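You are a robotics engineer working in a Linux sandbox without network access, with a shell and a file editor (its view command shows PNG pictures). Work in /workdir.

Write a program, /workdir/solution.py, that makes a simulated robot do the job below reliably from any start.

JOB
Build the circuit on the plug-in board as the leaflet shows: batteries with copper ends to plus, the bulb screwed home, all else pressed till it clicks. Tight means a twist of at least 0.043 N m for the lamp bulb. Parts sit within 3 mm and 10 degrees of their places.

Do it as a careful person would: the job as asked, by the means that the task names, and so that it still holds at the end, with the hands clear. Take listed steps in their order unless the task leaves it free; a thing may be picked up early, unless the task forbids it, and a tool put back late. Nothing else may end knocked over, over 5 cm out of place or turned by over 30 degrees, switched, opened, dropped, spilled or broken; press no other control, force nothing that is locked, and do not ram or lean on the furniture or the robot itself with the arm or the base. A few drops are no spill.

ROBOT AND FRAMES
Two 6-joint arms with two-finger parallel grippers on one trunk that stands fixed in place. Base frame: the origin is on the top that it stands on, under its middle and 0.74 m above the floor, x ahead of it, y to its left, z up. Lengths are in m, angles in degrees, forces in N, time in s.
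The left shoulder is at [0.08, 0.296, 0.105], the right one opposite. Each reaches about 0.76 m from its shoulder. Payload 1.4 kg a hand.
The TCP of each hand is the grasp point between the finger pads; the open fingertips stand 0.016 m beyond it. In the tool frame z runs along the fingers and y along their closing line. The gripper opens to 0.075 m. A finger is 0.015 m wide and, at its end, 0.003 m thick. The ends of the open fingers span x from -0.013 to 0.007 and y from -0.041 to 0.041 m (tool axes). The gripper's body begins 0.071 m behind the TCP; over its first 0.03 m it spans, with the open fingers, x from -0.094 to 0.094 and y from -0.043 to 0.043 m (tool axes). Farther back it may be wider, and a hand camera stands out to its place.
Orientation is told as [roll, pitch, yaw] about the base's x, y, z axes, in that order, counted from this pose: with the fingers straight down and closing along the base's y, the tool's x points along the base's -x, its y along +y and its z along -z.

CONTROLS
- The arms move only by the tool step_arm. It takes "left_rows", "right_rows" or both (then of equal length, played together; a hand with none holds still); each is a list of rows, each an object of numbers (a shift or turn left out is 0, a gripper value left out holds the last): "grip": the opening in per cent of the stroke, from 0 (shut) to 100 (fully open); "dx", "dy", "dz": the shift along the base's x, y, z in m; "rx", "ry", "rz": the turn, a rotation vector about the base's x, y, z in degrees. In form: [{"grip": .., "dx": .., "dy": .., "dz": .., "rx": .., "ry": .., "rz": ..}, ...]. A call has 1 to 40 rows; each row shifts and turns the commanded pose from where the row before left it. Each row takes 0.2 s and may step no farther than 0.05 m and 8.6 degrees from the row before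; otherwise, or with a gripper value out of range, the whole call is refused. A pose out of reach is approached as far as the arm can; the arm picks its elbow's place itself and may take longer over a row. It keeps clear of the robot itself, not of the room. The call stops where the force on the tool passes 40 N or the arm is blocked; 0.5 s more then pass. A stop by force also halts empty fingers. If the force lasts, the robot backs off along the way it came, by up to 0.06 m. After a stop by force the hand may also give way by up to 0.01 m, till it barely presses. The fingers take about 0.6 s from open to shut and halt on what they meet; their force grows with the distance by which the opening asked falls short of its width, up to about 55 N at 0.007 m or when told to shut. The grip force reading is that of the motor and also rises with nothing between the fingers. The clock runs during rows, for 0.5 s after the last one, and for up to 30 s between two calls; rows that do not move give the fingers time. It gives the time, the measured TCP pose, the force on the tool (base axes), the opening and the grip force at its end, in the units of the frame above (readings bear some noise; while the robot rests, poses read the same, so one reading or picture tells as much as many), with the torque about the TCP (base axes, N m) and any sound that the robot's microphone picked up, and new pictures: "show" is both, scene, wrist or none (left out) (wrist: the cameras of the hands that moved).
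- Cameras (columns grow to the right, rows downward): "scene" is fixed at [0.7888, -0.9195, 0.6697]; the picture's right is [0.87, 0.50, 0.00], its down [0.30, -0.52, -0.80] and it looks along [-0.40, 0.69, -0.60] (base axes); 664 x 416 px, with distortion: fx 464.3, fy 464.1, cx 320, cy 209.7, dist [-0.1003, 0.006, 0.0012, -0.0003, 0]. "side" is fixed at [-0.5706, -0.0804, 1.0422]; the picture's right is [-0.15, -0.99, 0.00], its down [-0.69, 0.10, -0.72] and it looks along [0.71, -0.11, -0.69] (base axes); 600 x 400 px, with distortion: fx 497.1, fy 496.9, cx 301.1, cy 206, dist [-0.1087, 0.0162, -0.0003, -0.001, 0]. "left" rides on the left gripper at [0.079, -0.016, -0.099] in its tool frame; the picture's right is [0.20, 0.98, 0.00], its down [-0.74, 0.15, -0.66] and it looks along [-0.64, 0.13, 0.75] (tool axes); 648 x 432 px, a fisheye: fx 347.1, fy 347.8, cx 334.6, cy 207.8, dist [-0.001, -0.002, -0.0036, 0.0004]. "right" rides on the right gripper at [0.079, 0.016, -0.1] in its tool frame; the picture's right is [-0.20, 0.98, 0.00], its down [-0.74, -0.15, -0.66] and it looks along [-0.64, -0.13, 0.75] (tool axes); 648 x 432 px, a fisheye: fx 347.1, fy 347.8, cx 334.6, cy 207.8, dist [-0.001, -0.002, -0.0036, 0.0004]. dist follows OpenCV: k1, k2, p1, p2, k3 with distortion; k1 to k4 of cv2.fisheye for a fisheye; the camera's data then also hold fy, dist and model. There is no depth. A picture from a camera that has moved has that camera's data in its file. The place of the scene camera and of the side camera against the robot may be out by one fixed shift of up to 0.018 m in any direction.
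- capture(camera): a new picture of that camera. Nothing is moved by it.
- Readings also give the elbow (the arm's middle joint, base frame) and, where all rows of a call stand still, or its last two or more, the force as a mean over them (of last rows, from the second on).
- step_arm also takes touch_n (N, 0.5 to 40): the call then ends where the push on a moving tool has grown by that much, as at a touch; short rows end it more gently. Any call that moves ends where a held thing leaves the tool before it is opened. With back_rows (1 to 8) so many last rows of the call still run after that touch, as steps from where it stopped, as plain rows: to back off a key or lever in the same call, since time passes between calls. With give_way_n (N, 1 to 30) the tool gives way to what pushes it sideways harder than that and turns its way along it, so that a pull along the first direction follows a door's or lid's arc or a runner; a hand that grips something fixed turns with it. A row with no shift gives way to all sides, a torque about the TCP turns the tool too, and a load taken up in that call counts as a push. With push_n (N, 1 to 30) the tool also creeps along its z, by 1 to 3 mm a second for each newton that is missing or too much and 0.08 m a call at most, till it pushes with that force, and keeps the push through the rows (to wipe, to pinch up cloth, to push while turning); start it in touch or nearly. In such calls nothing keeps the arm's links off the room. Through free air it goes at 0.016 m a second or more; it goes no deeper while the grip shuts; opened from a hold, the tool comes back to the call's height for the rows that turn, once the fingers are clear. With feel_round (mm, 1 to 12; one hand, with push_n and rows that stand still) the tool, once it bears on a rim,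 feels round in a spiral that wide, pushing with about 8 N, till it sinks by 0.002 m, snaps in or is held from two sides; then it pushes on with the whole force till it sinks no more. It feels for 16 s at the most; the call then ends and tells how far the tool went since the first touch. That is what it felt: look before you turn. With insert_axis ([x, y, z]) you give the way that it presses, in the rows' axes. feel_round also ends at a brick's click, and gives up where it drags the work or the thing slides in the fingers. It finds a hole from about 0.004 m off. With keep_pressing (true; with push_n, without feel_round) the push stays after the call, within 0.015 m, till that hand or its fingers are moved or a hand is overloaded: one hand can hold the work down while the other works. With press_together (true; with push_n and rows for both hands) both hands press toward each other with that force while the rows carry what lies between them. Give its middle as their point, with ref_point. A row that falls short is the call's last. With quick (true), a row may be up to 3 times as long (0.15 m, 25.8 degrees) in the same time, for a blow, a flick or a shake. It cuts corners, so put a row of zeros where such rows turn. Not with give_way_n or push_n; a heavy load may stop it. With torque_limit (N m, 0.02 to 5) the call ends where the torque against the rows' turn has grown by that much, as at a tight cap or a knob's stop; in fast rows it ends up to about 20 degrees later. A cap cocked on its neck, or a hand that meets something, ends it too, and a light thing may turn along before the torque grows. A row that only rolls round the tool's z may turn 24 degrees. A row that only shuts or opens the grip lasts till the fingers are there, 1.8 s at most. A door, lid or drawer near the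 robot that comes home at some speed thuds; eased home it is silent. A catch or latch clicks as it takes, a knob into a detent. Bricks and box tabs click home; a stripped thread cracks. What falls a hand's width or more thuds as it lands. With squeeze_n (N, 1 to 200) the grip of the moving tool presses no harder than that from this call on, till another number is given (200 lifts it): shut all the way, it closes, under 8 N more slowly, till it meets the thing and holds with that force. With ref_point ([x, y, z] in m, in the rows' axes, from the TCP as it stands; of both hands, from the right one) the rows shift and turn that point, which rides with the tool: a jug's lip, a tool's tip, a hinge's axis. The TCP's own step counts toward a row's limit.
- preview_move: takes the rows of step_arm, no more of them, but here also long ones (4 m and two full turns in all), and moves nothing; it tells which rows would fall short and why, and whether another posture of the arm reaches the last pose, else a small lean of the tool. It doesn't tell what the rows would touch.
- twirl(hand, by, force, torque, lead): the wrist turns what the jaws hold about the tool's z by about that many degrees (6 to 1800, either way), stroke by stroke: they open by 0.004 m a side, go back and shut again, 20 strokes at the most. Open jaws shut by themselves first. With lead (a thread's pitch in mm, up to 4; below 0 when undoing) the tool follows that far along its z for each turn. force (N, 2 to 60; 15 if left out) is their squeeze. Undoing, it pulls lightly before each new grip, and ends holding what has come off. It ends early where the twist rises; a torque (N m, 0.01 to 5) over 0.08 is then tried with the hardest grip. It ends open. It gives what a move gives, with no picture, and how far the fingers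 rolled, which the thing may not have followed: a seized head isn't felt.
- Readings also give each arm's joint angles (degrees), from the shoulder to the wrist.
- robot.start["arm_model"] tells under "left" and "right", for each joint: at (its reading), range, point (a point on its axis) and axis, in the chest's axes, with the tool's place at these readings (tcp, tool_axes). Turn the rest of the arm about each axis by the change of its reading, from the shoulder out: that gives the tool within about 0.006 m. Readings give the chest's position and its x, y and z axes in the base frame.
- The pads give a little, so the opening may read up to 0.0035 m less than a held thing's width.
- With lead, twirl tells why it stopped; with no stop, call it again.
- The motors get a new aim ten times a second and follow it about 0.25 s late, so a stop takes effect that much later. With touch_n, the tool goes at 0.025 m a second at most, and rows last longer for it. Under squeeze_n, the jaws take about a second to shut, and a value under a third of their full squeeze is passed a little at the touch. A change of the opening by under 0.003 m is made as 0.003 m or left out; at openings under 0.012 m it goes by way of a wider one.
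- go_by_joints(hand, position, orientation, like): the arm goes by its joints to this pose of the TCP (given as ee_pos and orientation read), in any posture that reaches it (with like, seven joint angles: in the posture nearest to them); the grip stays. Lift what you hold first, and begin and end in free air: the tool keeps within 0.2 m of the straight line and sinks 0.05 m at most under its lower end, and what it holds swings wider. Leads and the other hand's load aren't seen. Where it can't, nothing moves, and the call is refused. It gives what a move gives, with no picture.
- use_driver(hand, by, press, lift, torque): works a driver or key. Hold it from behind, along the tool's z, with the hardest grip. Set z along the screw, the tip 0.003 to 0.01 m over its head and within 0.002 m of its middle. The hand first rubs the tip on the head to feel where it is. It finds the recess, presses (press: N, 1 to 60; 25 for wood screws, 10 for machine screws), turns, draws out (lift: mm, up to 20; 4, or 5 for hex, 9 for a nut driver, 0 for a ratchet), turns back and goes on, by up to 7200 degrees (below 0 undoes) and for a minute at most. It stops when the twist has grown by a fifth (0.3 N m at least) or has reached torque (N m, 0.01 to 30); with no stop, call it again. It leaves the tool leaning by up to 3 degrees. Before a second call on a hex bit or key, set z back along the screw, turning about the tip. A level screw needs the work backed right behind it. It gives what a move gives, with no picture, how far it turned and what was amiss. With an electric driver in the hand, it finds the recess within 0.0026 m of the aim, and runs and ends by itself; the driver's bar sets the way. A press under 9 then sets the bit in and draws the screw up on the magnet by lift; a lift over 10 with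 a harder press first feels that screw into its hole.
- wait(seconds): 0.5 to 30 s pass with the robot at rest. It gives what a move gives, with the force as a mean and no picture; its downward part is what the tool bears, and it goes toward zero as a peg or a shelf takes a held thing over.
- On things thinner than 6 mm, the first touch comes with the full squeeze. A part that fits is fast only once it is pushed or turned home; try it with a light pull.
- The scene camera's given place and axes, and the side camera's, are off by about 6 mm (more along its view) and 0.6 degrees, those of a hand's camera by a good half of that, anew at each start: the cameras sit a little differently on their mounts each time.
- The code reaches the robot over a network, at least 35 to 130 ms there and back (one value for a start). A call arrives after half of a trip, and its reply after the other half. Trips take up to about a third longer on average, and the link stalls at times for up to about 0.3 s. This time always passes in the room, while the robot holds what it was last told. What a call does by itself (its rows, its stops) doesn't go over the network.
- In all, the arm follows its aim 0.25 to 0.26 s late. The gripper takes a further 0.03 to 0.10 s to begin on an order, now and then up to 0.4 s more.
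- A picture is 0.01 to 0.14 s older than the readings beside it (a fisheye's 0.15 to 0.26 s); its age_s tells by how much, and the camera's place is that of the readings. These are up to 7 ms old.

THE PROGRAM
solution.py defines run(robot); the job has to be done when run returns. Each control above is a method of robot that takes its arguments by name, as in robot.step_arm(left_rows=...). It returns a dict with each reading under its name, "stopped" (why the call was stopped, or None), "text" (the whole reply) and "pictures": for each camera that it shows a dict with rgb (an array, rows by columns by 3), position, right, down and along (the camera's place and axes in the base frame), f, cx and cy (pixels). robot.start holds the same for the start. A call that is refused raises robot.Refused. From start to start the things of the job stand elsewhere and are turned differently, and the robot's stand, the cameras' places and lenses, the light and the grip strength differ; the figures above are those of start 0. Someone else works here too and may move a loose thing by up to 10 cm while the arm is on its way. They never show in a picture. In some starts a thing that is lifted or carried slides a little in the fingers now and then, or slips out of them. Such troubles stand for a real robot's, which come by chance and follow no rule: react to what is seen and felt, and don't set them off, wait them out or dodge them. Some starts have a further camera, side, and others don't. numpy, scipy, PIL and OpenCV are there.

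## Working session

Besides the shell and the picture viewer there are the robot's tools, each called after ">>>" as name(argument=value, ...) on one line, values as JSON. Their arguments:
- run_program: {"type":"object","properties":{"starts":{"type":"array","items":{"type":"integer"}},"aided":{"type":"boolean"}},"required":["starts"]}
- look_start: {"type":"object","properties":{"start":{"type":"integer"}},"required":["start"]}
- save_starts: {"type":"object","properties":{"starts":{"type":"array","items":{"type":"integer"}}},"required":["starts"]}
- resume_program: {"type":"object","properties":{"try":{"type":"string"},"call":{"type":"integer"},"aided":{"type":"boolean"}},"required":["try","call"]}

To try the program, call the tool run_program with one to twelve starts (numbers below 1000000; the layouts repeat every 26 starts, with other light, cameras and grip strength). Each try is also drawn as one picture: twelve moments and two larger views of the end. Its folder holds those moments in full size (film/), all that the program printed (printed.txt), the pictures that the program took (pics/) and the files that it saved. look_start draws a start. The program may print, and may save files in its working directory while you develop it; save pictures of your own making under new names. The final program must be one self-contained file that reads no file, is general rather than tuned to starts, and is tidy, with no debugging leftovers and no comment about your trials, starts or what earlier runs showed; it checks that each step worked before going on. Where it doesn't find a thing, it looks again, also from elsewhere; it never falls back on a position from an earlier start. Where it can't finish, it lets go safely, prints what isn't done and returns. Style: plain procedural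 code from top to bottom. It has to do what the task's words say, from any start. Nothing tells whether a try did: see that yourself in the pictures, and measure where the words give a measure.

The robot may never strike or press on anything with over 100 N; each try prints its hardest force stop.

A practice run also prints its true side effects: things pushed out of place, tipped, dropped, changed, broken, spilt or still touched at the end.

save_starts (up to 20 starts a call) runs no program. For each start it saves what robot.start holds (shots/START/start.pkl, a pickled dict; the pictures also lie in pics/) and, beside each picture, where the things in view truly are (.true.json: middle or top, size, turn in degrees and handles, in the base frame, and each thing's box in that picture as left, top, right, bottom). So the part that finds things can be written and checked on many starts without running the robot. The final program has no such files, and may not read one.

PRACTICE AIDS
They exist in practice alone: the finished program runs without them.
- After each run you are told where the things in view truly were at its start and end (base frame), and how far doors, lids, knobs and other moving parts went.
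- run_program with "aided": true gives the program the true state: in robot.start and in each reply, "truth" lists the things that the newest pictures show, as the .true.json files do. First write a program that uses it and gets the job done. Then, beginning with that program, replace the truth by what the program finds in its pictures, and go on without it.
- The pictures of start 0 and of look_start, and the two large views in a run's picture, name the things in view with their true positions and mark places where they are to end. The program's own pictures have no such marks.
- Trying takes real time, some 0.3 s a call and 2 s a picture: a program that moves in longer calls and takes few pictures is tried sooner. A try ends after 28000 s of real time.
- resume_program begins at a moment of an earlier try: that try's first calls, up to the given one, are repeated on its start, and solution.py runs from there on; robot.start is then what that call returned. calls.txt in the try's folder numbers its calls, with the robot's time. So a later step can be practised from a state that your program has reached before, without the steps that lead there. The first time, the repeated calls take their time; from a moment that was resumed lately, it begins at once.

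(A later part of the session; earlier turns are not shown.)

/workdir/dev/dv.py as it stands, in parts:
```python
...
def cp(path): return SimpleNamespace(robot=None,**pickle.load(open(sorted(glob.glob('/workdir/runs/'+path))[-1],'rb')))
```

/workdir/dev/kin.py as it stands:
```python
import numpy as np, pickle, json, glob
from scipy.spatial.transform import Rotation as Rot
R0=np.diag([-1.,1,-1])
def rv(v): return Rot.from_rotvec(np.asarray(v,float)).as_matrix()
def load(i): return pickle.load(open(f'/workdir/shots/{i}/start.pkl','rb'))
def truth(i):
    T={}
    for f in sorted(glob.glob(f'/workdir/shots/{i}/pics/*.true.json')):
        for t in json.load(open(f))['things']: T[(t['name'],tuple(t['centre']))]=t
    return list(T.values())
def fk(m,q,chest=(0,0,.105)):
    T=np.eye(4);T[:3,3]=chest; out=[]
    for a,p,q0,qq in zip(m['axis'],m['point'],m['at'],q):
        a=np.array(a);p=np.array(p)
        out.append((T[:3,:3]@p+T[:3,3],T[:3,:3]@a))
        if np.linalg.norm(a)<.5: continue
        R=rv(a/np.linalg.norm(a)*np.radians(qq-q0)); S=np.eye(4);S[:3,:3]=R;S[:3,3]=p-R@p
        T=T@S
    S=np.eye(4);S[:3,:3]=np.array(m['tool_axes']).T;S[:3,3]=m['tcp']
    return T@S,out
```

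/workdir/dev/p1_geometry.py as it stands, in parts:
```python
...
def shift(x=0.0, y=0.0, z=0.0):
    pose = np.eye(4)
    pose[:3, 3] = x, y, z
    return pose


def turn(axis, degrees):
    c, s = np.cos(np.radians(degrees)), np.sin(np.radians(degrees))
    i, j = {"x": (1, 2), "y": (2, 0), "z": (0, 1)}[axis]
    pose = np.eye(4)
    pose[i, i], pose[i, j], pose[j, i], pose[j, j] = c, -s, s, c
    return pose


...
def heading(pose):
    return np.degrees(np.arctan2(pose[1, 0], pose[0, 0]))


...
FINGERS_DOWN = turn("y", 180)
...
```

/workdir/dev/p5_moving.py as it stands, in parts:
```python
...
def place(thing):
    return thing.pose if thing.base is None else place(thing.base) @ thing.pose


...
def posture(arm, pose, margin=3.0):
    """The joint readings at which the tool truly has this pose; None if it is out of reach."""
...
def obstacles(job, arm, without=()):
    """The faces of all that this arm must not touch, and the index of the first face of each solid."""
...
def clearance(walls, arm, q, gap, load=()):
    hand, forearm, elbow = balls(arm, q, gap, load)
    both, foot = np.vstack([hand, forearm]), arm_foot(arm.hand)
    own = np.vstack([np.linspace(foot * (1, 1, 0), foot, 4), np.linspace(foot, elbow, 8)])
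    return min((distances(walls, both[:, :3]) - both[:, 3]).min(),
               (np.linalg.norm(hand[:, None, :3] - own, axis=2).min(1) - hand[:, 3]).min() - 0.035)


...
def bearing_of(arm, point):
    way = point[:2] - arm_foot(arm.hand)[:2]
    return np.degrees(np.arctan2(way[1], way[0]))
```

```bash
cd /workdir/dev && cat p6_looking.py ebase.py
```

```text
# ---------------------------------------------------------------- looking and calibrating

ROUGH, FAIR, CLOSE = spread(15, 15, 15, 4, 4, 6), spread(8, 8, 4, 1, 1, 4), spread(3, 3, 2, 0.5, 0.5, 2)
BACKLASH = spread(0.7, 0.7, 0.7, 0.2, 0.2, 0.2)


def camera_mount(arm, errors):
    return arm.mount @ from_vector(errors[8:14])


def look(job, arm):
    picture = job.robot.capture(camera=arm.hand)["pictures"][arm.hand]
    return make_view(picture, arm.pose @ camera_mount(arm, arm.errors), hand_shapes(arm.pose, arm.gap))


def fixed_views(job):
    for name, pose in job.cameras.items():
        yield make_view(job.robot.capture(camera=name)["pictures"][name], pose)


def weights(information, floor):
    return np.linalg.cholesky(np.linalg.inv(4 * np.linalg.inv(information + 1e-2 * np.eye(6)) + np.diag(floor ** 2))).T


def level(pose):
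    return shift(pose[0, 3], pose[1, 3]) @ turn("z", heading(pose))


def calibrate(job, arm):
    """Finds the errors of the arm with which all sightings of a landmark agree and lie flat on the table."""
    marks = {mark: level(true_tool(arm.hand, q, arm.errors) @ camera_mount(arm, arm.errors) @ seen)
             for mark, q, seen, _ in arm.sightings}
    size = len(ARM_DOUBT)

    def misses(unknowns):
        errors, moves = unknowns[:size] * ARM_DOUBT, dict(zip(marks, unknowns[size:].reshape(-1, 3)))
        mount = camera_mount(arm, errors)
        out = [unknowns[:size]]
        for mark, q, seen, weight in arm.sightings:
            landmark = marks[mark] @ shift(*moves[mark][:2] / 100) @ turn("z", moves[mark][2])
            out.append(weight @ to_vector(inverse(landmark) @ true_tool(arm.hand, q, errors) @ mount @ seen))
        return np.concatenate(out)

    start = np.r_[arm.errors / ARM_DOUBT, np.zeros(3 * len(marks))]
    arm.errors = least_squares(misses, start, loss="soft_l1", f_scale=2, max_nfev=12, ftol=1e-4).x[:size] * ARM_DOUBT
    take_reading(job, job.reading)


def learn(job, arm, view, thing, found):
    """Adds a sighting of a thing that stands on the table to the arm's calibration."""
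    seen = inverse(view.pose) @ found.pose
    arm.sightings.append((thing.mark, arm.q, seen, weights(found.information, BACKLASH)))
    calibrate(job, arm)
    view.pose, view.hand = arm.pose @ camera_mount(arm, arm.errors), hand_shapes(arm.pose, arm.gap)
    thing.pose = view.pose @ seen


def merit(found):
    return found.share * found.colour * np.sqrt(found.count)


def credible(found):
    return found is not None and found.count > 45 and found.share > 0.45 and found.colour > 0.45


def refit(view, pose, members, doubt, others=(), span=0):
    """Fits a group that is expected within so many pixels of a pose, and judges its colours too."""
    start = aligned(view, pose, members, others, span) if span else pose
    reaches = (16, 10, 6, 4, 3, 2) if doubt is ROUGH else (7, 5, 3, 2, 2) if view.fisheye else (4, 3, 2)
    found = fit(view, start, members, doubt, others, reaches)
    found.colour = colour_match(view, found.pose, members, others)
    return found


def detect(view, members, doubt, others=(), near=None, within=0.15, hints=()):
    """The best pose on the table for a group in this picture; None if it isn't there."""
    poses = candidates(view, members, 4, near, within)
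    poses += [poses[0] @ turn("z", 180)] + [aligned(view, hint, members, others, 70) for hint in hints]
    found = max((refit(view, pose, members, doubt, others) for pose in poses), key=merit)
    return found if credible(found) else None


def stocked(kind):
    return [(np.eye(4), SHAPES[kind])] + [(shift(x / 1000, y / 1000, z / 1000), SHAPES[part])
                                          for part, x, y, z in SEATS[kind]]


def new_landmark(job, thing):
    """From here on, sightings of this thing aren't compared with the earlier ones."""
    job.landmarks += 1
    thing.mark = job.landmarks


def vantages(job, arm, point, distances=(0.2, 0.25, 0.32)):
    """Free postures over all low things from which the hand's camera looks at a point, the best first."""
    walls, out = obstacles(job, arm), []
    for distance, tilt, side in product(distances, (0, 12, 25, 40), range(-80, 81, 20)):
        tool = shift(*point) @ turn("z", bearing_of(arm, point) + side) @ turn("y", -tilt) @ FINGERS_DOWN
        tool = tool @ shift(*-(arm.mount[:3, 3] + distance * np.array([-0.42, 0, 0.91])))
        q = posture(arm, tool, 5.0)
        if q is not None and tool[2, 3] > 0.12 and clearance(walls, arm, q, arm.gap) > 0.02:
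            out.append((tilt + abs(side) / 2 + 300 * abs(distance - distances[0]), q))
    return [q for _, q in sorted(out, key=lambda pair: pair[0])]


def views_from(job, arm, postures):
    for q in postures:
        try:
            travel(job, arm, q)
        except Trouble:
            continue
        yield look(job, arm)


def lookouts(arm):
    """Postures close to the arm's foot, from where it points now toward the other arm."""
    poses = [shift(*arm_foot(arm.hand)[:2], 0.15) @ turn("z", -SIDE[arm.hand] * inward) @ shift(0.18) @ turn("y", -8)
             for inward in np.arange(arm.q[0], 60, 30)]
    return [posture(arm, pose @ FINGERS_DOWN) for pose in poses]


def assume_leaflet(job, board):
    """Keeps the arm out of all the room behind the board till the leaflet has been seen."""
    job.things = [thing for thing in job.things if thing.kind != "leaflet"]
    for x in (-0.06, 0.06):
        new_thing(job, "leaflet", level(board) @ shift(x, 0.21))


def find_board(job, views):
    """Finds the board with the camera of the nearer hand, and gives that arm."""
    guesses = [found.pose for view in views if (found := detect(view, stocked("board"), ON_TABLE))][:1]
    middle = guesses[0][:3, 3] if guesses else np.array([0.3, -0.01, 0])
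    for arm in sorted(job.arms.values(), key=lambda arm: np.linalg.norm(middle - arm_foot(arm.hand))):
        postures = lookouts(arm)
        hints = [guess @ turn("z", yaw + off) for guess in guesses for yaw in (0, 180) for off in (-5, 0, 5)]
        if guesses:
            assume_leaflet(job, max(hints[1::3], key=lambda hint: hint[:3, 1] @ (middle - arm_foot(arm.hand))))
            postures = vantages(job, arm, middle, (0.27, 0.22, 0.32))[:3] + postures
        for view in views_from(job, arm, postures):
            found = detect(view, stocked("board"), ROUGH, hints=hints)
            if found and found.count > 400:
                job.board = new_thing(job, "board", found.pose)
                new_landmark(job, job.board)
                learn(job, arm, view, job.board, found)
                assume_leaflet(job, job.board.pose)
                return arm
        travel(job, arm, raised_posture(arm))
    raise Trouble("the board can't be found")


def study_board(job, arm):
    """Calibrates the arm with pictures of the board from postures as different as can be; gives these pictures."""
    board, views, chosen = job.board, [], [arm.q]
    choices = np.array([q for x in (-0.07, 0.07) for y in (-0.04, 0.03)
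                        for q in vantages(job, arm, carry(board.pose, (x, y, 0.02)), (0.22, 0.3))])
    for _ in range(12):
        novelty = np.linalg.norm((choices[:, None] - np.array(chosen)) * (2, 1, 1, 1, 1, 0.6), axis=2).min(1)
        chosen.append(choices[novelty.argmax()])
    for view in views_from(job, arm, chosen[1:]):
        found = refit(view, board.pose, group(job, board), ROUGH, span=60)
        if credible(found):
            learn(job, arm, view, board, found)
            views.append((view, inverse(board.pose) @ view.pose))
        if len(views) >= 7:
            break
    for view, from_board in views:
        view.hand = [(board.pose @ from_board @ inverse(view.pose) @ pose, shape) for pose, shape in view.hand]
        view.pose = board.pose @ from_board
    return [view for view, _ in views]


def tie_cameras(job, views):
    """Shifts the fixed cameras so that they see the board where the hand's camera does."""
    for name, view in zip(job.cameras, views):
        found = detect(view, stocked("board"), ON_TABLE, near=job.board.pose[:3, 3], within=0.08)
        if found:
            seen = min((level(found.pose) @ turn("z", yaw) for yaw in (0, 180)), key=lambda pose: apart(pose, job.board.pose)[1])
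            job.cameras[name] = view.pose = level(job.board.pose) @ inverse(seen) @ view.pose


def find_leaflet(job, views):
    behind, best = level(job.board.pose) @ shift(y=0.26), []
    for view in views:
        found = detect(view, stocked("leaflet"), FAIR if view.fisheye else ON_TABLE, near=behind[:3, 3], within=0.22)
        if found and apart(found.pose, behind)[1] < 45:
            best.append(found)
    if best:
        job.things = [thing for thing in job.things if thing.kind != "leaflet"]
        new_thing(job, "leaflet", level(max(best, key=merit).pose))


def search_views(job, arm, near=None):
    """Ever more pictures: of a given place, from the fixed cameras, and of all the table within reach."""
    if near is not None:
        yield from views_from(job, arm, vantages(job, arm, near, (0.3, 0.25, 0.2))[:1])
    travel(job, arm, raised_posture(arm))
    yield from fixed_views(job)
    foot, ahead = arm_foot(arm.hand) * (1, 1, 0), bearing_of(arm, job.board.pose[:3, 3])
    points = [foot + carry(turn("z", ahead + side), (radius, 0, 0.02))
              for radius in (0.25, 0.42, 0.6) for side in range(-75, 76, 25)]
    points.sort(key=lambda point: np.linalg.norm(point - (job.board.pose[:3, 3] if near is None else near)))
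    for point in points:
        yield from views_from(job, arm, vantages(job, arm, point, (0.3, 0.25, 0.2))[:1])


def find_holders(job, arm, views):
    missing = [kind for kind in SEATS if SEATS[kind]]
    for view in chain(views, search_views(job, arm)):
        for kind in list(missing):
            found = detect(view, stocked(kind), FAIR if view.fisheye else ON_TABLE)
            if found and found.share > 0.55 and found.colour > 0.55:
                holder = new_thing(job, kind, level(found.pose))
                new_landmark(job, holder)
                for (offset, _), (part, *_) in zip(stocked(kind)[1:], SEATS[kind]):
                    new_thing(job, part, offset, holder)
                missing.remove(kind)
        if not missing:
            return


def survey(job):
    """Finds everything and calibrates the arm that is to work; gives that arm."""
    for arm in job.arms.values():
        move(job, arm, raised_posture(arm), pace=0.04)
    views = list(fixed_views(job))
    arm = find_board(job, views)
    close_views = study_board(job, arm)
    tie_cameras(job, views)
    find_leaflet(job, views + close_views)
    find_holders(job, arm, views + close_views)
    return arm


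LEAD_IN = np.array([0.7, 0, 0, 0, 0.7, 0.7])
FIRM, SLIPPED = spread(0.7, 1, 0.7, 0.1, 0.15, 0.1), spread(5, 2, 5, 0.3, 12, 0.3)
UP = np.array([0, 0, 1.0])


def short_of(arm, pose, way, share):
    q = posture(arm, shift(*(way * share)) @ pose, -3.0)
    return None if q is None else q + LEAD_IN * min(share, 1.4)


def alone(thing):
    return [(np.eye(4), SHAPES[thing.kind])]


def see_again(job, arm, view, thing):
    others = scene(job, family(job, thing))
    found = refit(view, thing.pose, group(job, thing), FAIR, others, span=40)
    note('see_again', thing.kind, to_vector(inverse(thing.pose) @ found.pose) * _U, found.share, found.count, found.colour, 'z', found.pose[2, 3] * 1e3)
    if not (credible(found) and found.share > 0.6):
        other = detect(view, group(job, thing), FAIR, others, near=thing.pose[:3, 3])
        found = other if other and merit(other) > merit(found) else found
    if credible(found):
        thing.pose = found.pose
    return credible(found)


def take(job, arm, part, plan):
    holder = part.base
    spot = lambda: place(part) @ plan.tool
    way = -0.03 * spot()[:3, 2]
    open_to(job, arm, plan.width + SPARE)
    travel(job, arm, short_of(arm, spot(), way, 1.4))
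    view = look(job, arm)
    see_again(job, arm, view, holder)
    move(job, arm, short_of(arm, spot(), way, 0.7))
    view = look(job, arm)
    see_again(job, arm, view, holder)
    f = refit(view, place(part), alone(part), CLOSE, scene(job, [part]))
    note('part', to_vector(inverse(place(part)) @ f.pose) * _U, f.share, f.count, f.colour)
    slide(job, arm, spot())
    note('at grip', to_vector(inverse(spot()) @ arm.pose) * _U)
    play(job, arm, [{"grip": 0}, {}], squeeze_n=200 if part.kind != 'bulb' else 12)
    note('gap', arm.gap * 1e3, job.reading[arm.hand + '_gripper_force'], to_vector(inverse(spot()) @ arm.pose) * _U)
    miss = to_vector(inverse(spot()) @ arm.pose)
    part.pose, part.base = inverse(plan.tool @ from_vector(miss * (1, 0, 1, 0, 1, 0))), arm
    slide(job, arm, shift(z=0.04) @ arm.pose, pace=0.01)
    note('lifted gap', arm.gap * 1e3)


def see_in_hand(job, arm, view, part):
    pad = arm.pose @ shift(z=PAD)
    members, others = [(inverse(pad) @ place(part), SHAPES[part.kind])], scene(job, [part])
    firm, slipped = refit(view, pad, members, FIRM, others), refit(view, pad, members, SLIPPED, others)
    for n, f in (('firm', firm), ('slip', slipped)):
        note('in hand', n, to_vector(inverse(pad) @ f.pose) * _U, f.share, f.count, f.colour)
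    d, a = apart(pad, slipped.pose)
    f = slipped if (d > 0.005 or a > 6) and slipped.share > firm.share + 0.1 else firm
    return f.pose @ members[0][0]


def off(job, goal, pose):
    return np.r_[job.board.pose[:3, :3].T @ difference(job.board.pose @ goal, pose)[:3], job.board.pose[:3, :3].T @ difference(job.board.pose @ goal, pose)[3:]] * _U


def insert(job, arm, part, goal, rim, depth):
    way = 0.018 * UP
    for attempt in range(5):
        entry = lambda: shift(z=rim) @ job.board.pose @ goal @ in_hand
        in_hand = inverse(part.pose)
        if attempt:
            move(job, arm, short_of(arm, entry(), way, 1.2))
        else:
            travel(job, arm, short_of(arm, entry(), way, 1.5))
        for share in ((0.55, 0.25) if attempt == 0 else (0.55, 0.25)):
            if attempt == 0 or share < 0.5:
                view = look(job, arm)
                see_again(job, arm, view, job.board)
                seen = see_in_hand(job, arm, view, part)
                in_hand = inverse(seen) @ arm.pose
                note('part off', off(job, goal, seen))
            move(job, arm, short_of(arm, entry(), way, share))
            note('lag', arm.q - short_of(arm, entry(), way, share), off(job, goal, arm.pose @ inverse(in_hand)))
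        move(job, arm, short_of(arm, entry(), way, 0), posture(arm, shift(z=-depth) @ entry(), -5), pace=0.004)
        o = off(job, goal, arm.pose @ inverse(in_hand))
        note('descended', o, 'F', np.array(job.reading[arm.hand + '_force']))
        view = look(job, arm)
        see_again(job, arm, view, job.board)
        seen = see_in_hand(job, arm, view, part)
        note('contact', off(job, goal, seen))
        if o[2] / 1000 < rim - depth / 2:
            put(part, seen, arm)
            return True
        line = seen[:3, 3] - view.pose[:3, 3]
        seen = shift(*(line * (rim - off(job, goal, seen)[2] / 1000) / line[2])) @ seen
        put(part, seen, arm)
        note('MISS', off(job, goal, seen))
    return False


def press(job, arm, force):
    r = play(job, arm, [{"dz": -0.005}] * 18, touch_n=force)
    open('reply.txt', 'a').write(r['text'] + '\n\n')
```

```bash
cd /workdir/dev && cat e10.py tail.py wraps.py dv.py t19.py build.sh nn.sh v.py
```

```text
LEAD_IN = np.array([0.7, 0, 0, 0, 0.7, 0.7])
FIRM, SLIPPED = spread(0.7, 1, 0.7, 0.1, 0.15, 0.1), spread(5, 2, 5, 0.3, 12, 0.3)
UP = np.array([0, 0, 1.0])


def short_of(arm, pose, way, share):
    q = posture(arm, shift(*(way * share)) @ pose, -3.0)
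    return None if q is None else q + LEAD_IN * min(share, 1.4)


def alone(thing):
    return [(np.eye(4), SHAPES[thing.kind])]


def see_again(job, arm, view, thing):
    others = scene(job, family(job, thing))
    found = refit(view, thing.pose, group(job, thing), FAIR, others, span=40)
    note('see_again', thing.kind, to_vector(inverse(thing.pose) @ found.pose) * _U, found.share, found.count, found.colour, 'z', found.pose[2, 3] * 1e3)
    if not (credible(found) and found.share > 0.6):
        other = detect(view, group(job, thing), FAIR, others, near=thing.pose[:3, 3])
        found = other if other and merit(other) > merit(found) else found
    if credible(found):
        thing.pose = found.pose
    return credible(found)


def take(job, arm, part, plan):
    holder = part.base
    spot = lambda: place(part) @ plan.tool
    way = -0.03 * spot()[:3, 2]
    open_to(job, arm, plan.width + SPARE)
    travel(job, arm, short_of(arm, spot(), way, 1.4))
    view = look(job, arm)
    see_again(job, arm, view, holder)
    move(job, arm, short_of(arm, spot(), way, 0.7))
    view = look(job, arm)
    see_again(job, arm, view, holder)
    f = refit(view, place(part), alone(part), CLOSE, scene(job, [part]))
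    note('part', to_vector(inverse(place(part)) @ f.pose) * _U, f.share, f.count, f.colour)
    slide(job, arm, spot())
    note('at grip', to_vector(inverse(spot()) @ arm.pose) * _U)
    play(job, arm, [{"grip": 0}, {}], squeeze_n=200 if part.kind != 'bulb' else 12)
    note('gap', arm.gap * 1e3, job.reading[arm.hand + '_gripper_force'], to_vector(inverse(spot()) @ arm.pose) * _U)
    miss = to_vector(inverse(spot()) @ arm.pose)
    part.pose, part.base = inverse(plan.tool @ from_vector(miss * (1, 0, 1, 0, 1, 0))), arm
    slide(job, arm, shift(z=0.04) @ arm.pose, pace=0.01)
    note('lifted gap', arm.gap * 1e3)


def see_in_hand(job, arm, view, part):
    pad = arm.pose @ shift(z=PAD)
    members, others = [(inverse(pad) @ place(part), SHAPES[part.kind])], scene(job, [part])
    firm, slipped = refit(view, pad, members, FIRM, others), refit(view, pad, members, SLIPPED, others)
    for n, f in (('firm', firm), ('slip', slipped)):
        note('in hand', n, to_vector(inverse(pad) @ f.pose) * _U, f.share, f.count, f.colour)
    d, a = apart(pad, slipped.pose)
    f = slipped if (d > 0.005 or a > 6) and slipped.share > firm.share + 0.1 else firm
    return f.pose @ members[0][0]


def off(job, goal, pose):
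    return np.r_[job.board.pose[:3, :3].T @ difference(job.board.pose @ goal, pose)[:3], job.board.pose[:3, :3].T @ difference(job.board.pose @ goal, pose)[3:]] * _U


def insert(job, arm, part, goal, rim, depth):
    way = 0.018 * UP
    for attempt in range(5):
        entry = lambda: shift(z=rim) @ job.board.pose @ goal @ in_hand
        in_hand = inverse(part.pose)
        if attempt:
            move(job, arm, short_of(arm, entry(), way, 1.2))
        else:
            travel(job, arm, short_of(arm, entry(), way, 1.5))
        for share in ((0.55, 0.25) if attempt == 0 else (0.55, 0.25)):
            if attempt == 0 or share < 0.5:
                view = look(job, arm)
                see_again(job, arm, view, job.board)
                seen = see_in_hand(job, arm, view, part)
                in_hand = inverse(seen) @ arm.pose
                note('part off', off(job, goal, seen))
            move(job, arm, short_of(arm, entry(), way, share))
            note('lag', arm.q - short_of(arm, entry(), way, share), off(job, goal, arm.pose @ inverse(in_hand)))
        move(job, arm, short_of(arm, entry(), way, 0), posture(arm, shift(z=-depth) @ entry(), -5), pace=0.004)
        o = off(job, goal, arm.pose @ inverse(in_hand))
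        note('descended', o, 'F', np.array(job.reading[arm.hand + '_force']))
        view = look(job, arm)
        see_again(job, arm, view, job.board)
        seen = see_in_hand(job, arm, view, part)
        note('contact', off(job, goal, seen))
        if o[2] / 1000 < rim - depth / 2:
            put(part, seen, arm)
            return True
        line = seen[:3, 3] - view.pose[:3, 3]
        seen = shift(*(line * (rim - off(job, goal, seen)[2] / 1000) / line[2])) @ seen
        put(part, seen, arm)
        note('MISS', off(job, goal, seen))
    return False


def press(job, arm, force):
    r = play(job, arm, [{"dz": -0.005}] * 18, touch_n=force)
    open('reply.txt', 'a').write(r['text'] + '\n\n')


def run(robot):
    job = restore(robot, '011_start0/cp_survey.pkl'); arm = job.arms['right']
    open_to(job, arm, 0.022)
    p = np.array([0.46, -0.53, 0])
    for tilt, roll in ((0, 0), (35, 0), (45, 0), (55, 0), (65, 0), (55, 30), (55, 60), (55, 90), (45, 60), (45, 30), (55, -30)):
        T = lambda z: shift(p[0], p[1], z) @ turn('z', bearing_of(arm, p)) @ turn('y', -tilt) @ FINGERS_DOWN @ turn('z', roll)
        if tilt == 0: travel(job, arm, posture(arm, T(0.07)))
        else: move(job, arm, posture(arm, T(0.075)), pace=0.03)
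        ok = slide(job, arm, T(0.0), pace=0.004, touch_n=4)
        hand = balls(arm, arm.q, arm.gap)[0]; low = hand[:, 2] - hand[:, 3]
        note(tilt, roll, ok, 'z', arm.pose[2, 3] * 1e3, 'down', -arm.pose[2, :3], 'model low', low.min() * 1e3, carry(inverse(arm.pose), hand[low.argmin(), :3]) * 1e3, 'F', np.array(job.reading['right_force']), np.array(job.reading['right_ft_torque']))
        if (tilt, roll) in ((55, 0), (55, 90)): list(fixed_views(job))
        slide(job, arm, T(0.075), pace=0.03)


# ======== dev tail
import pickle as _pk, time as _tm, traceback as _tb
np.set_printoptions(precision=2, suppress=True, linewidth=170)
_U = np.array([1e3, 1e3, 1e3, 57.3, 57.3, 57.3])
LOG = []; JOB = []
def _snap():
    if not JOB: return None
    j = JOB[0]
    return dict(things=[(t.kind, place(t), None if t.base is None else getattr(t.base, 'kind', 'tool')) for t in j.things], errors={h: a.errors.copy() for h, a in j.arms.items()}, mount={h: a.mount for h, a in j.arms.items()}, cameras=dict(j.cameras))
def note(*a):
    s = ' '.join(str(np.round(x, 2)) if isinstance(x, (float, np.floating, np.ndarray)) else str(x) for x in a)
    open('notes.txt', 'a').write('%d t%.0f %s\n' % (len(LOG), JOB[0].reading['time_s'] if JOB else 0, s))
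class _Proxy:
    def __init__(s, r): s.r = r; s.start = r.start; s.Refused = r.Refused
    def __getattr__(s, n):
        def f(**kw):
            import sys
            st = []; fr = sys._getframe(1)
            while fr and len(st) < 7: st.append(fr.f_code.co_name); fr = fr.f_back
            sn = _snap(); r = getattr(s.r, n)(**kw); r2 = dict(r)
            if r.get('pictures'): r2['pictures'] = {c: dict(p, rgb=cv2.imencode('.png', p['rgb'])[1]) for c, p in r['pictures'].items()}
            LOG.append((n, '<'.join(st), kw, r2, sn))
            ex = {k: v for k, v in r.items() if not k.startswith(('left_', 'right_', 'chest', 'right joints', 'left joints')) and k not in ('text', 'pictures', 'truth', 'time_s') and not k.startswith('stopped in') and v}
            if ex: note('   !', '<'.join(st[:4]), ex)
            return r
        return f
def _wrap(name, show):
    g = globals()
    if name not in g: return
    f = g[name]
    def w(*a, **k):
        try: r = f(*a, **k)
        except Trouble as e: note(name, 'Trouble:', e); raise
        s = show(r, *a, **k)
        if s is not None: note(name, *s)
        return r
    g[name] = w
def checkpoint(job, name):
    d = dict(vars(job)); d.pop('robot'); d['reading'] = {k: v for k, v in d['reading'].items() if k != 'pictures'}
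    _pk.dump(d, open('cp_%s.pkl' % name, 'wb')); note('checkpoint', name)
def restore(robot, path):
    job = SimpleNamespace(robot=robot, **_pk.load(open(glob_one(path), 'rb'))); JOB[:] = [job]
    if 'left_ee_pos' in robot.start: take_reading(job, robot.start)
    job.sounds = ''
    for a in job.arms.values(): a.aim = a.q
    return job
def glob_one(p):
    import glob; return sorted(glob.glob('/workdir/runs/' + p))[-1]
_new_job = new_job
def new_job(robot): JOB[:] = [_new_job(robot)]; return JOB[0]
exec(open('/workdir/dev/wraps.py').read())
_run = run
def run(robot):
    t0 = _tm.time(); c0 = _tm.process_time()
    try: _run(_Proxy(robot))
    except Exception:
        print(_tb.format_exc()[-900:])
        if JOB: checkpoint(JOB[0], 'fail')
    finally:
        LOG.append(('end', '', {}, {}, _snap()))
        _pk.dump(LOG, open('log.pkl', 'wb')); _pk.dump({k: v for k, v in robot.start.items() if k != 'pictures'}, open('start.pkl', 'wb'))
        if JOB: _pk.dump({h: (a.sightings, a.errors, a.mount) for h, a in JOB[0].arms.items()}, open('cal.pkl', 'wb'))
        print('calls', len(LOG), 'pics', sum(l[0] == 'capture' for l in LOG), 'real %.0f cpu %.0f' % (_tm.time() - t0, _tm.process_time() - c0))
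def _f(r): return ('None',) if r is None else (r.pose[:3,3]*1e3, heading(r.pose), 'share', r.share, r.count, 'col', r.colour)
_wrap('detect', lambda r, view, members, *a, **k: ([n for n in SHAPES if SHAPES[n] is members[0][1]][0], 'wrist' if view.fisheye else 'fixed', *_f(r)))
_wrap('learn', lambda r, job, arm, view, thing, found: (thing.kind, *_f(found), arm.errors[:6], arm.errors[6:8]*57.3, arm.errors[8:14]*_U, arm.errors[14:]))
# dev helpers on top of the parts
import glob,pickle,time
for f in sorted(glob.glob('/workdir/dev/p[0-9]_*.py')): exec(compile(open(f).read(),f,'exec'))
from v import grid,lab,up,log as runlog
np.set_printoptions(precision=4,suppress=True,linewidth=170)
U=np.array([1e3,1e3,1e3,57.3,57.3,57.3])
def rpose(r,h):
    T=shift(*r[h+'_ee_pos']); T[:3,:3]=Rotation.from_euler('xyz',r[h+'_orientation'],degrees=True).as_matrix(); return T@FINGERS_DOWN
X0=np.array([2.1405,0.4502,-0.0379,0.1803,3.5667,-4.8143,0.0009,0.0006,-0.0023,0.0003,0.0041,0.0034])
def views(n,X=X0,h='right'):
    out=[]; last=None
    for nm,t,k,r in runlog(n):
        if nm!='capture' and h+'_ee_pos' in r: last=r
        if h in r.get('pictures',{}):
            p=r['pictures'][h]; T=rpose(last,h); M=inverse(T)@given_pose(p)@from_vector(X[6:]); q=joint_angles(h,T)
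            Tt=tool_pose(h,q+X[:6]); g=last[h+'_finger_gap']; v=make_view(p,Tt@M,hand_shapes(Tt,g)); v.tool=Tt;v.tag=t;v.q=q;v.M=M;v.gap=g; out.append(v)
    return out
def draw(v,group,others=(),at=None,r=None,size=450,edges=False):
    b=outline(v,group,others,spacing=2.)
    if at is None: lo,hi=(b.pixels.min(0),b.pixels.max(0)) if len(b.pixels) else (np.zeros(2),v.size); c=(lo+hi)/2; w=(hi-lo).max()/2+12
    else: c=project(v,at); w=r/np.linalg.norm(at-v.pose[:3,3])*v.focal[0]
    s=size/2/w; A=np.array([[s,0,size/2-s*c[0]],[0,s,size/2-s*c[1]]]); im=cv2.warpAffine(np.ascontiguousarray(v.rgb[:,:,::-1]).astype('u1'),A,(size,size),flags=cv2.INTER_CUBIC)
    for u in b.pixels: cv2.circle(im,tuple(np.int32((A@[*u,1])*16)),14,(255,0,255),-1,cv2.LINE_AA,4)
    return lab(im,getattr(v,'tag',''))
I4=np.eye(4)
def cost(v,T,shape,doubt,others=(),reaches=(3,2)):
    r=fit(v,T,[(I4,shape)],doubt,others,reaches); b=outline(v,[(r.pose,shape)],others,spacing=1.5)
    if len(b.points)<5: return 0,0,r.pose
    o,s=find_edges(v,b,2.5); w=np.clip((s-.15)/.3,0,1); return (w*np.minimum(o*o,2.)+(1-w)*2).sum(),len(o),r.pose
def tune(make,P,vs,T,doubt,others=(),steps=(1,.5,.25),first=(10,6,3,2)):
    P=dict(P); Ts=[fit(v,T,[(I4,make(**P))],doubt,others,first).pose for v in vs]
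    def tot(P):
        sh=make(**P); o=[cost(v,t,sh,doubt,others) for v,t in zip(vs,Ts)]; return sum(a[0] for a in o)/sum(a[1] for a in o),[a[2] for a in o]
    best,Ts=tot(P)
    for st in steps:
        for k in P:
            for sg in (1,-1):
                moved=False
                while True:
                    Q=dict(P);Q[k]+=sg*st; c,t=tot(Q)
                    if c<best-1e-4: best,P,moved=c,Q,True; tn=t
                    else: break
                if moved: Ts=tn; break
    print('%.3f'%best,P); print(np.round([to_vector(inverse(T)@t)*U for t in Ts],1)); return P,Ts
def rlog(name):
    L=pickle.load(open(glob.glob(f'/workdir/runs/{name}*/log.pkl')[0] if '/' not in name else name,'rb')); return L
def rviews(name):
    """index -> view as the program believed it"""
    L=rlog(name); out={}; last=pickle.load(open(glob.glob(f'/workdir/runs/{name}*/start.pkl')[0],'rb'))
    for i,(n,st,kw,r,sn) in enumerate(L):
        if 'right_ee_pos' in r: last=r
        if sn is None: continue
        for c,p in (r.get('pictures') or {}).items():
            p=dict(p,rgb=cv2.imdecode(p['rgb'],1))
            if c in SIDE:
                q=joint_angles(c,read_tool(last,c)); T=true_tool(c,q,sn['errors'][c]); g=last[c+'_finger_gap']
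                v=make_view(p,T@sn['mount'][c]@from_vector(sn['errors'][c][8:14]),hand_shapes(T,g)); v.tool=T; v.q=q; v.gap=g
            else: v=make_view(p,sn['cameras'][c])
            v.tag='%d %s'%(i+1,st.replace('look<','').replace('w<','')[:40]); v.before=sn['things']; v.after=L[i+1][4]['things']; v.cam=c; out[i+1]=v
    return out
def show(v,things=None,scale=1.):
    im=up(np.ascontiguousarray(v.rgb[:,:,::-1]).astype('u1'),scale); things=v.after if things is None else things
    if things:
        b=outline(v,[(T,SHAPES[k]) for k,T,_ in things],spacing=3/scale)
        for u in b.pixels: cv2.circle(im,tuple(np.int32(((u+.5)*scale-.5)*16)),10,(255,0,255),-1,cv2.LINE_AA,4)
    return lab(im,v.tag)
def crop(v,at,r=0.05,size=430,things=None,over=True):
    things=v.after if things is None else things
    return draw(v,[(T,SHAPES[k]) for k,T,_ in things] if over else [(shift(z=-5),SHAPES['link'])],at=at,r=r,size=size)
def where(v,kind,base='tool'): return [T for k,T,b in v.after if k==kind and b==base][0]
def tune2(make,P,cases,steps=(.8,.4,.2),reach=2.5):
    """cases: (view, pose, kind, others); make(**P)->dict kind->shape"""
    P=dict(P)
    def tot(P):
        S=make(**P); a=n=0
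        for v,T,k,oth in cases:
            b=outline(v,[(T,S[k])],oth,spacing=1.5)
            if len(b.points)<5: continue
            o,s=find_edges(v,b,reach); w=np.clip((s-.15)/.3,0,1); a+=(w*np.minimum(o*o,2.)+(1-w)*2).sum(); n+=len(o)
        return a/n
    best=tot(P); print('start %.3f'%best)
    for st in steps:
      for rep in range(2):
        for k in P:
            for sg in (1,-1):
                moved=False
                while True:
                    Q=dict(P);Q[k]=round(Q[k]+sg*st,2)
                    try: c=tot(Q)
                    except Exception: break
                    if c<best-3e-4: best,P,moved=c,Q,True
                    else: break
                if moved: break
    print('%.3f'%best,P); return P
def residuals(v,T,shape,oth):
    b=outline(v,[(T,shape)],oth,spacing=1.5); o,s=find_edges(v,b,4); mm=o*np.linalg.norm(b.points-v.pose[:3,3],axis=1)/v.focal[0]*1e3
    p=carry(inverse(T),b.points)*1e3; eye=carry(inverse(T),v.pose[:3,3]); p[:,0]*=np.sign(eye[0]); p[:,1]*=np.sign(eye[1])
    n3=sight_lines(v,b.pixels+b.normals)-sight_lines(v,b.pixels); n3=n3@T[:3,:3]*(np.sign(eye[0]),np.sign(eye[1]),1); n3/=np.linalg.norm(n3,axis=1)[:,None]
    out={}
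    for c,pp,n,m,ss in zip(b.colours,p,n3,mm,s):
        body=abs(pp[0])>23 or (abs(pp[1])>9.5 and pp[2]<20.01 and NAMES[c]==shape[0].colour)
        d=('near' if n[0]>0 else 'far') if abs(n[1])<.6 else ('camside' if n[1]>0 else 'offside')
        key=('B' if body else NAMES[c][:3])+'-'+d+(('-lo' if pp[2]<2 else '-hi' if pp[2]>18 else '-v') if body else '')
        out.setdefault(key,[]).append((m,ss))
    return ' '.join('%s %.1f(%d,%.1f)'%(k,np.median([a for a,b in x]),len(x),np.median([b for a,b in x])) for k,x in sorted(out.items()) if len(x)>7)
def cp(path): return SimpleNamespace(robot=None,**pickle.load(open(sorted(glob.glob('/workdir/runs/'+path))[-1],'rb')))
from t12 import *
class R: pass
def fake(i):
    r=R(); r.start=load(i); job=new_job(r); TP=true_poses(i); job.board=new_thing(job,'board',TP['board'])
    arm=job.arms['left' if TP['board'][1,3]>0 else 'right']
    for a in job.arms.values(): a.q=raised_posture(a); a.pose=tool_pose(a.hand,a.q)
    if 'leaflet' in TP: new_thing(job,'leaflet',TP['leaflet'])
    for k in SEATS:
        if SEATS[k]:
            h=new_thing(job,k,TP[k])
            for (o,_),(p,*_) in zip(stocked(k)[1:],SEATS[k]): new_thing(job,p,o,h)
    return job,arm
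G={'battery':(-74,69,31.4),'switch':(68,69,20),'lamp':(48,23,20),'link':(48,-23,20),'motor':(-48,-23,20),'buzzer':(48,-69,20),'bulb':(48,23,45),'propeller':(-48,-23,66)}
if __name__=='__main__':
  for i in range(int(sys.argv[1]),26,2):
    job,arm=fake(i); s='%2d'%i; t0=time.time()
    for p in job.things:
        if p.kind in G:
            g=job.board.pose@shift(*np.array(G[p.kind])/1e3); b=plan_move(job,arm,p,[g@k for k in symmetries(p.kind)])
            s+=' %s '%p.kind[:3]+('  NONE ' if b is None else '%2.0f/%2.0f%s'%(slant(place(p)@b.tool),slant(b.goal@b.tool),'L ' if b.width>.04 else '  '))
    print(s,'%.0fs'%(time.time()-t0))
#!/bin/bash
# build.sh final | dev | <experiment file>
cd /workdir/dev
case $1 in
 final) cat p[0-9]_*.py > ../solution.py;;
 dev) cat p[0-9]_*.py tail.py > ../solution.py;;
 *) cat p[0-9]_*.py $1 tail.py > ../solution.py;;
esac
python -m py_compile ../solution.py && wc -l ../solution.py
#!/bin/bash
# nn.sh run [from pattern]
cd /workdir/runs/$1* ; sed -n "/${2:-.}/,\$p" notes.txt | sed "s/the force on the tool changed by as much as was asked; the commanded pose now lies on the row's line, as far along as the tool got/TOUCH/g; s/  */ /g; s/\[ /[/g" | cut -c1-${3:-190}
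import cv2,numpy as np,pickle,glob
def bgr(p): return np.ascontiguousarray(p['rgb'][:,:,::-1])
def grid(ims,cols=3,name='a'):
    H=max(i.shape[0] for i in ims);W=max(i.shape[1] for i in ims)
    ims=[cv2.copyMakeBorder(i,0,H-i.shape[0],0,W-i.shape[1],0) for i in ims]
    while len(ims)%cols: ims.append(ims[0]*0)
    cv2.imwrite(f'/workdir/v/{name}.jpg',np.vstack([np.hstack(ims[j:j+cols]) for j in range(0,len(ims),cols)]),[1,92])
def lab(im,t):
    im=im.copy(); cv2.putText(im,str(t),(4,16),0,.55,(0,0,0),3); cv2.putText(im,str(t),(4,16),0,.55,(255,255,255),1); return im
def up(im,f): return cv2.resize(im,None,fx=f,fy=f,interpolation=cv2.INTER_CUBIC)
def log(n): return pickle.load(open(glob.glob(f'/workdir/runs/{n:03d}_*/log.pkl')[0],'rb'))
def pics(L): return [(t,c,p) for n,t,k,r in L for c,p in r.get('pictures',{}).items()]
```

```bash
cd /workdir/dev && cat > t28.py <<'EOF'
from dv import *
job=cp('011_start0/cp_survey.pkl'); arm=job.arms['right']
for t in job.things:
    if t.base is None: print(t.kind, place(t)[:3,3], heading(place(t)))
walls=obstacles(job,arm)
for p in ([0.40,-0.53,0],[0.36,-0.55,0],[0.33,-0.6,0],[0.45,-0.53,0],[0.3,-0.62,0]):
    p=np.array(p); s=[]
    for tilt, roll in ((0, 0), (35, 0), (45, 0), (55, 0), (65, 0), (55, 30), (55, 60), (55, 90), (45, 60), (45, 30), (55, -30)):
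        T = lambda z: shift(p[0], p[1], z) @ turn('z', bearing_of(arm, p)) @ turn('y', -tilt) @ FINGERS_DOWN @ turn('z', roll)
        qs=[posture(arm,T(z)) for z in (0.075,0.0)]
        s.append('N' if any(q is None for q in qs) else '%.0f'%(1e3*clearance(walls,arm,qs[0],0.022)))
    print(p,s)
EOF
python t28.py
```

```text
board [ 0.3737 -0.2081  0.0003] -60.27022289794895
leaflet [ 0.6796 -0.1053  0.    ] -38.98870668700019
large holder [ 0.5475 -0.381   0.    ] -47.30818824276263
small holder [ 0.1502 -0.0739  0.    ] -48.822488475525844
battery holder [ 0.6346 -0.5089  0.    ] -63.97548302065329
bulb holder [0.2418 0.1204 0.    ] -38.656735355484194
[ 0.4  -0.53  0.  ] ['62', '62', '63', '54', '32', '47', '54', '59', '58', '59', '56']
[ 0.36 -0.55  0.  ] ['62', '62', '63', '54', '31', '56', '53', '59', '58', '59', '56']
[ 0.33 -0.6   0.  ] ['62', '62', '63', '54', '31', '56', '59', '59', '58', '59', '56']
[ 0.45 -0.53  0.  ] ['N', '63', '62', '54', '32', '52', '54', '60', '58', '58', '57']
[ 0.3  -0.62  0.  ] ['62', '62', '63', '54', '31', '56', '58', '59', '58', '59', '56']
```

```bash
cd /workdir/dev && sed -i 's/p = np.array(\[0.46, -0.53, 0\])/p = np.array([0.33, -0.6, 0])/' e10.py && ./build.sh e10.py
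```

```text
1281 ../solution.py
```

>>> resume_program(try="011_start0", call=27)

```text
start 0: the program ran to its end; ended at 133 s after 38 calls; force stops 0; side effects: none; picture: runs/017_start0/film.png
truly, at the start (base frame, m): circuit board middle [0.374, -0.196, 0.02], turned -59.0 degrees; battery middle [0.623, -0.493, 0.023], turned -63.0 degrees; battery middle [0.663, -0.473, 0.023], turned -63.0 degrees; switch block middle [0.552, -0.417, 0.035], turned -45.0 degrees; link block middle [0.142, -0.126, 0.03], turned -47.0 degrees; lamp block middle [0.495, -0.36, 0.036], turned -45.0 degrees; motor block middle [0.127, -0.044, 0.048], turned -47.0 degrees; link block middle [0.552, -0.304, 0.03], turned -45.0 degrees; link block middle [0.609, -0.36, 0.03], turned -45.0 degrees; buzzer block middle [0.208, -0.064, 0.035], turned -47.0 degrees; lamp bulb middle [0.212, 0.105, 0.03], turned -38.0 degrees; toy propeller middle [0.249, 0.145, 0.023], turned -38.0 degrees; bulb holder middle [0.234, 0.133, 0.011], turned -38.0 degrees; leaflet middle [0.618, -0.042, 0.133], turned -37.0 degrees; small block holder middle [0.151, -0.07, 0.013], turned -47.0 degrees
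truly, at the end (base frame, m): circuit board middle [0.374, -0.196, 0.02], turned -59.0 degrees; battery middle [0.623, -0.493, 0.023], turned -63.0 degrees; battery middle [0.663, -0.473, 0.023], turned -63.0 degrees; switch block middle [0.552, -0.417, 0.035], turned -45.0 degrees; link block middle [0.142, -0.126, 0.03], turned -47.0 degrees; lamp block middle [0.495, -0.36, 0.036], turned -45.0 degrees; motor block middle [0.127, -0.044, 0.048], turned -47.0 degrees; link block middle [0.552, -0.304, 0.03], turned -45.0 degrees; link block middle [0.609, -0.36, 0.03], turned -45.0 degrees; buzzer block middle [0.208, -0.064, 0.035], turned -47.0 degrees; lamp bulb middle [0.212, 0.105, 0.03], turned -38.0 degrees; toy propeller middle [0.249, 0.145, 0.023], turned -38.0 degrees; large block holder middle [0.552, -0.36, 0.013], turned -45.0 degrees; battery holder middle [0.642, -0.484, 0.011], turned -63.0 degrees
calls 39 pics 4 real 53 cpu 1
```

```bash
cd /workdir/dev && ./nn.sh 017 . 230 | grep -v '!'
```

```text
3 t64 0 0 False z 71.76 down [-0. -0. 1.] model low 58.75 [4.7 -12.02 11.51] F [0.2 -0.2 0.5] [-0.01 0.02 -0.03]
6 t72 35 0 False z 17.45 down [0.58 -0. 0.82] model low 4.49 [1.4 -12.01 13.01] F [-0.3 -0.3 1. ] [0.02 0.04 0.01]
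9 t78 45 0 False z 16.87 down [0.71 0. 0.7 ] model low 5.21 [0.88 11.95 13.56] F [-1. -0.5 0.3] [0. -0.02 0.01]
12 t85 55 0 False z 23.14 down [0.82 -0. 0.57] model low 1.32 [79.14 -16.02 -102.37] F [0.9 -1. 0.2] [0.09 0.04 -0.04]
17 t89 65 0 False z 68.49 down [0.91 -0. 0.42] model low 24.59 [79.04 -16.03 -102.08] F [0.2 -0.2 -1. ] [0.02 -0.01 -0.03]
20 t96 55 30 False z 20.54 down [0.71 -0.41 0.57] model low 1.97 [79.48 -14.76 -102.44] F [-0.4 0. 0.7] [0. 0.02 -0.05]
23 t103 55 60 False z 23.24 down [0.41 -0.72 0.57] model low 6.76 [2.58 -8.33 14.02] F [0.3 -2.3 0.2] [0.08 0.07 0.01]
26 t110 55 90 False z 22.27 down [0. -0.82 0.57] model low 6.63 [4.7 -7.58 13.89] F [-0.3 0.4 0.7] [0.03 0.08 -0.03]
31 t117 45 60 False z 23.29 down [0.35 -0.61 0.71] model low 5.96 [2.78 -8.63 13.51] F [-0.5 0. -0.1] [0.02 0. 0.06]
34 t124 45 30 False z 21.25 down [0.62 -0.35 0.7 ] model low 5.81 [1.37 -10.06 13.57] F [-0.2 0.5 0. ] [0.01 -0.02 -0.01]
37 t132 55 -30 False z 20.57 down [0.71 0.42 0.57] model low 1.16 [79.51 14.7 -102.43] F [-0.8 0.8 -0.6] [0. -0.06 0.01]
```

```bash
cd /workdir/dev && cat t20.py t12.py | cut -c1-260
```

```text
from t19 import *
for i in range(int(sys.argv[1]),26,2):
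    job,arm=fake(i); s='%2d'%i
    for p in job.things:
        if p.kind!='battery': continue
        P=place(p); d=P[:2,3]-arm_foot(arm.hand)[:2]; r=np.linalg.norm(d); phi=(heading(P)-bearing_of(arm,P[:3,3])+180)%360-180
        if r<.6: continue
        walls=obstacles(job,arm,[p]); best=None
        for x,roll,yaw,tilt in product((0,-.004,-.008,.004,.008),range(-70,71,5),(0,180),range(-75,76,5)):
            T=P@shift(x)@turn('x',roll)@turn('z',yaw)@turn('y',tilt)@FINGERS_DOWN@shift(z=-.0115)
            if slant(T)>75: continue
            q=posture(arm,T,2)
            if q is None: continue
            hand,fo,el=balls(arm,q,.022); dd=distances(walls,hand[:,:3])-hand[:,3]; n=len(FINGER_BALLS)
            tips=np.r_[0:20,n:n+20]; ct=dd[tips].min(); cb=np.delete(dd,tips).min(); cf=(distances(walls,fo[:,:3])-fo[:,3]).min()
            sc=min(ct*1e3,2.5)+min(min(cb,cf)*1e3-6,0)/2-slant(T)/100
            if best is None or sc>best[0]: best=(sc,x*1e3,roll,tilt,slant(T),q[2],q[5],ct*1e3,cb*1e3,cf*1e3)
        s+=' | r%.0f phi%4.0f '%(r*1e3,phi)+('NONE' if best is None else 'x%3.0f roll%3.0f tilt%3.0f sl%3.0f q3 %2.0f q6%4.0f tip%4.1f body%3.0f arm%3.0f'%best[1:])
    print(s)
from dv import *
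from kin import truth,load
import sys
def tp(t,z=0): return shift(*t['centre'][:2],z)@turn('z',t['yaw'])
def members(n): return [(I4,SHAPES[n])]+[(shift(x/1e3,y/1e3,z/1e3),SHAPES[k]) for k,x,y,z in SEATS[n]]
def true_poses(i):
    T=truth(i); g=lambda n:[t for t in T if t['name']==n]; o={}
    for n,k,off in (('board','circuit board',I4),('large holder','lamp block',shift(.04,.04)),('small holder','motor block',shift(.035)),('bulb holder','lamp bulb',shift(0,.036)),('leaflet','leaflet',I4)):
        if g(k): o[n]=tp(g(k)[0])@off
    b=g('battery')
    if len(b)==2: o['battery holder']=shift(*np.mean([k['centre'][:2] for k in b],0))@turn('z',b[0]['yaw'])@shift(0,-.001)
    return o
if __name__=='__main__':
  out=[]
  for i in range(int(sys.argv[1]),26,2):
    st=load(i); TP=true_poses(i)
    for c in ('scene','side','left','right'):
        p=st['pictures'][c]; v=make_view(p,given_pose(p))
        for n in SEATS:
            m=members(n); t0=time.time(); res=[]
            for T in candidates(v,m,4):
                r=fit(v,T,m,ON_TABLE if c[0]=='s' else spread(15,15,15,4,4,6),(),(4,3,2) if c[0]=='s' else (16,10,6,4,3,2))
                d=min([apart(r.pose@turn('z',a),TP[n]) for a in ((0,180) if n=='board' else (0,))],key=lambda d:d[1]) if n in TP else (9,9)
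                res.append((r.share,r.count,colour_match(v,r.pose,m),*d))
            out.append((i,c,n,res,time.time()-t0,n in TP and in_picture(v,project(v,TP[n][:3,3]))))
  pickle.dump(out,open('/tmp/det%s.pkl'%sys.argv[1],'wb'))
```

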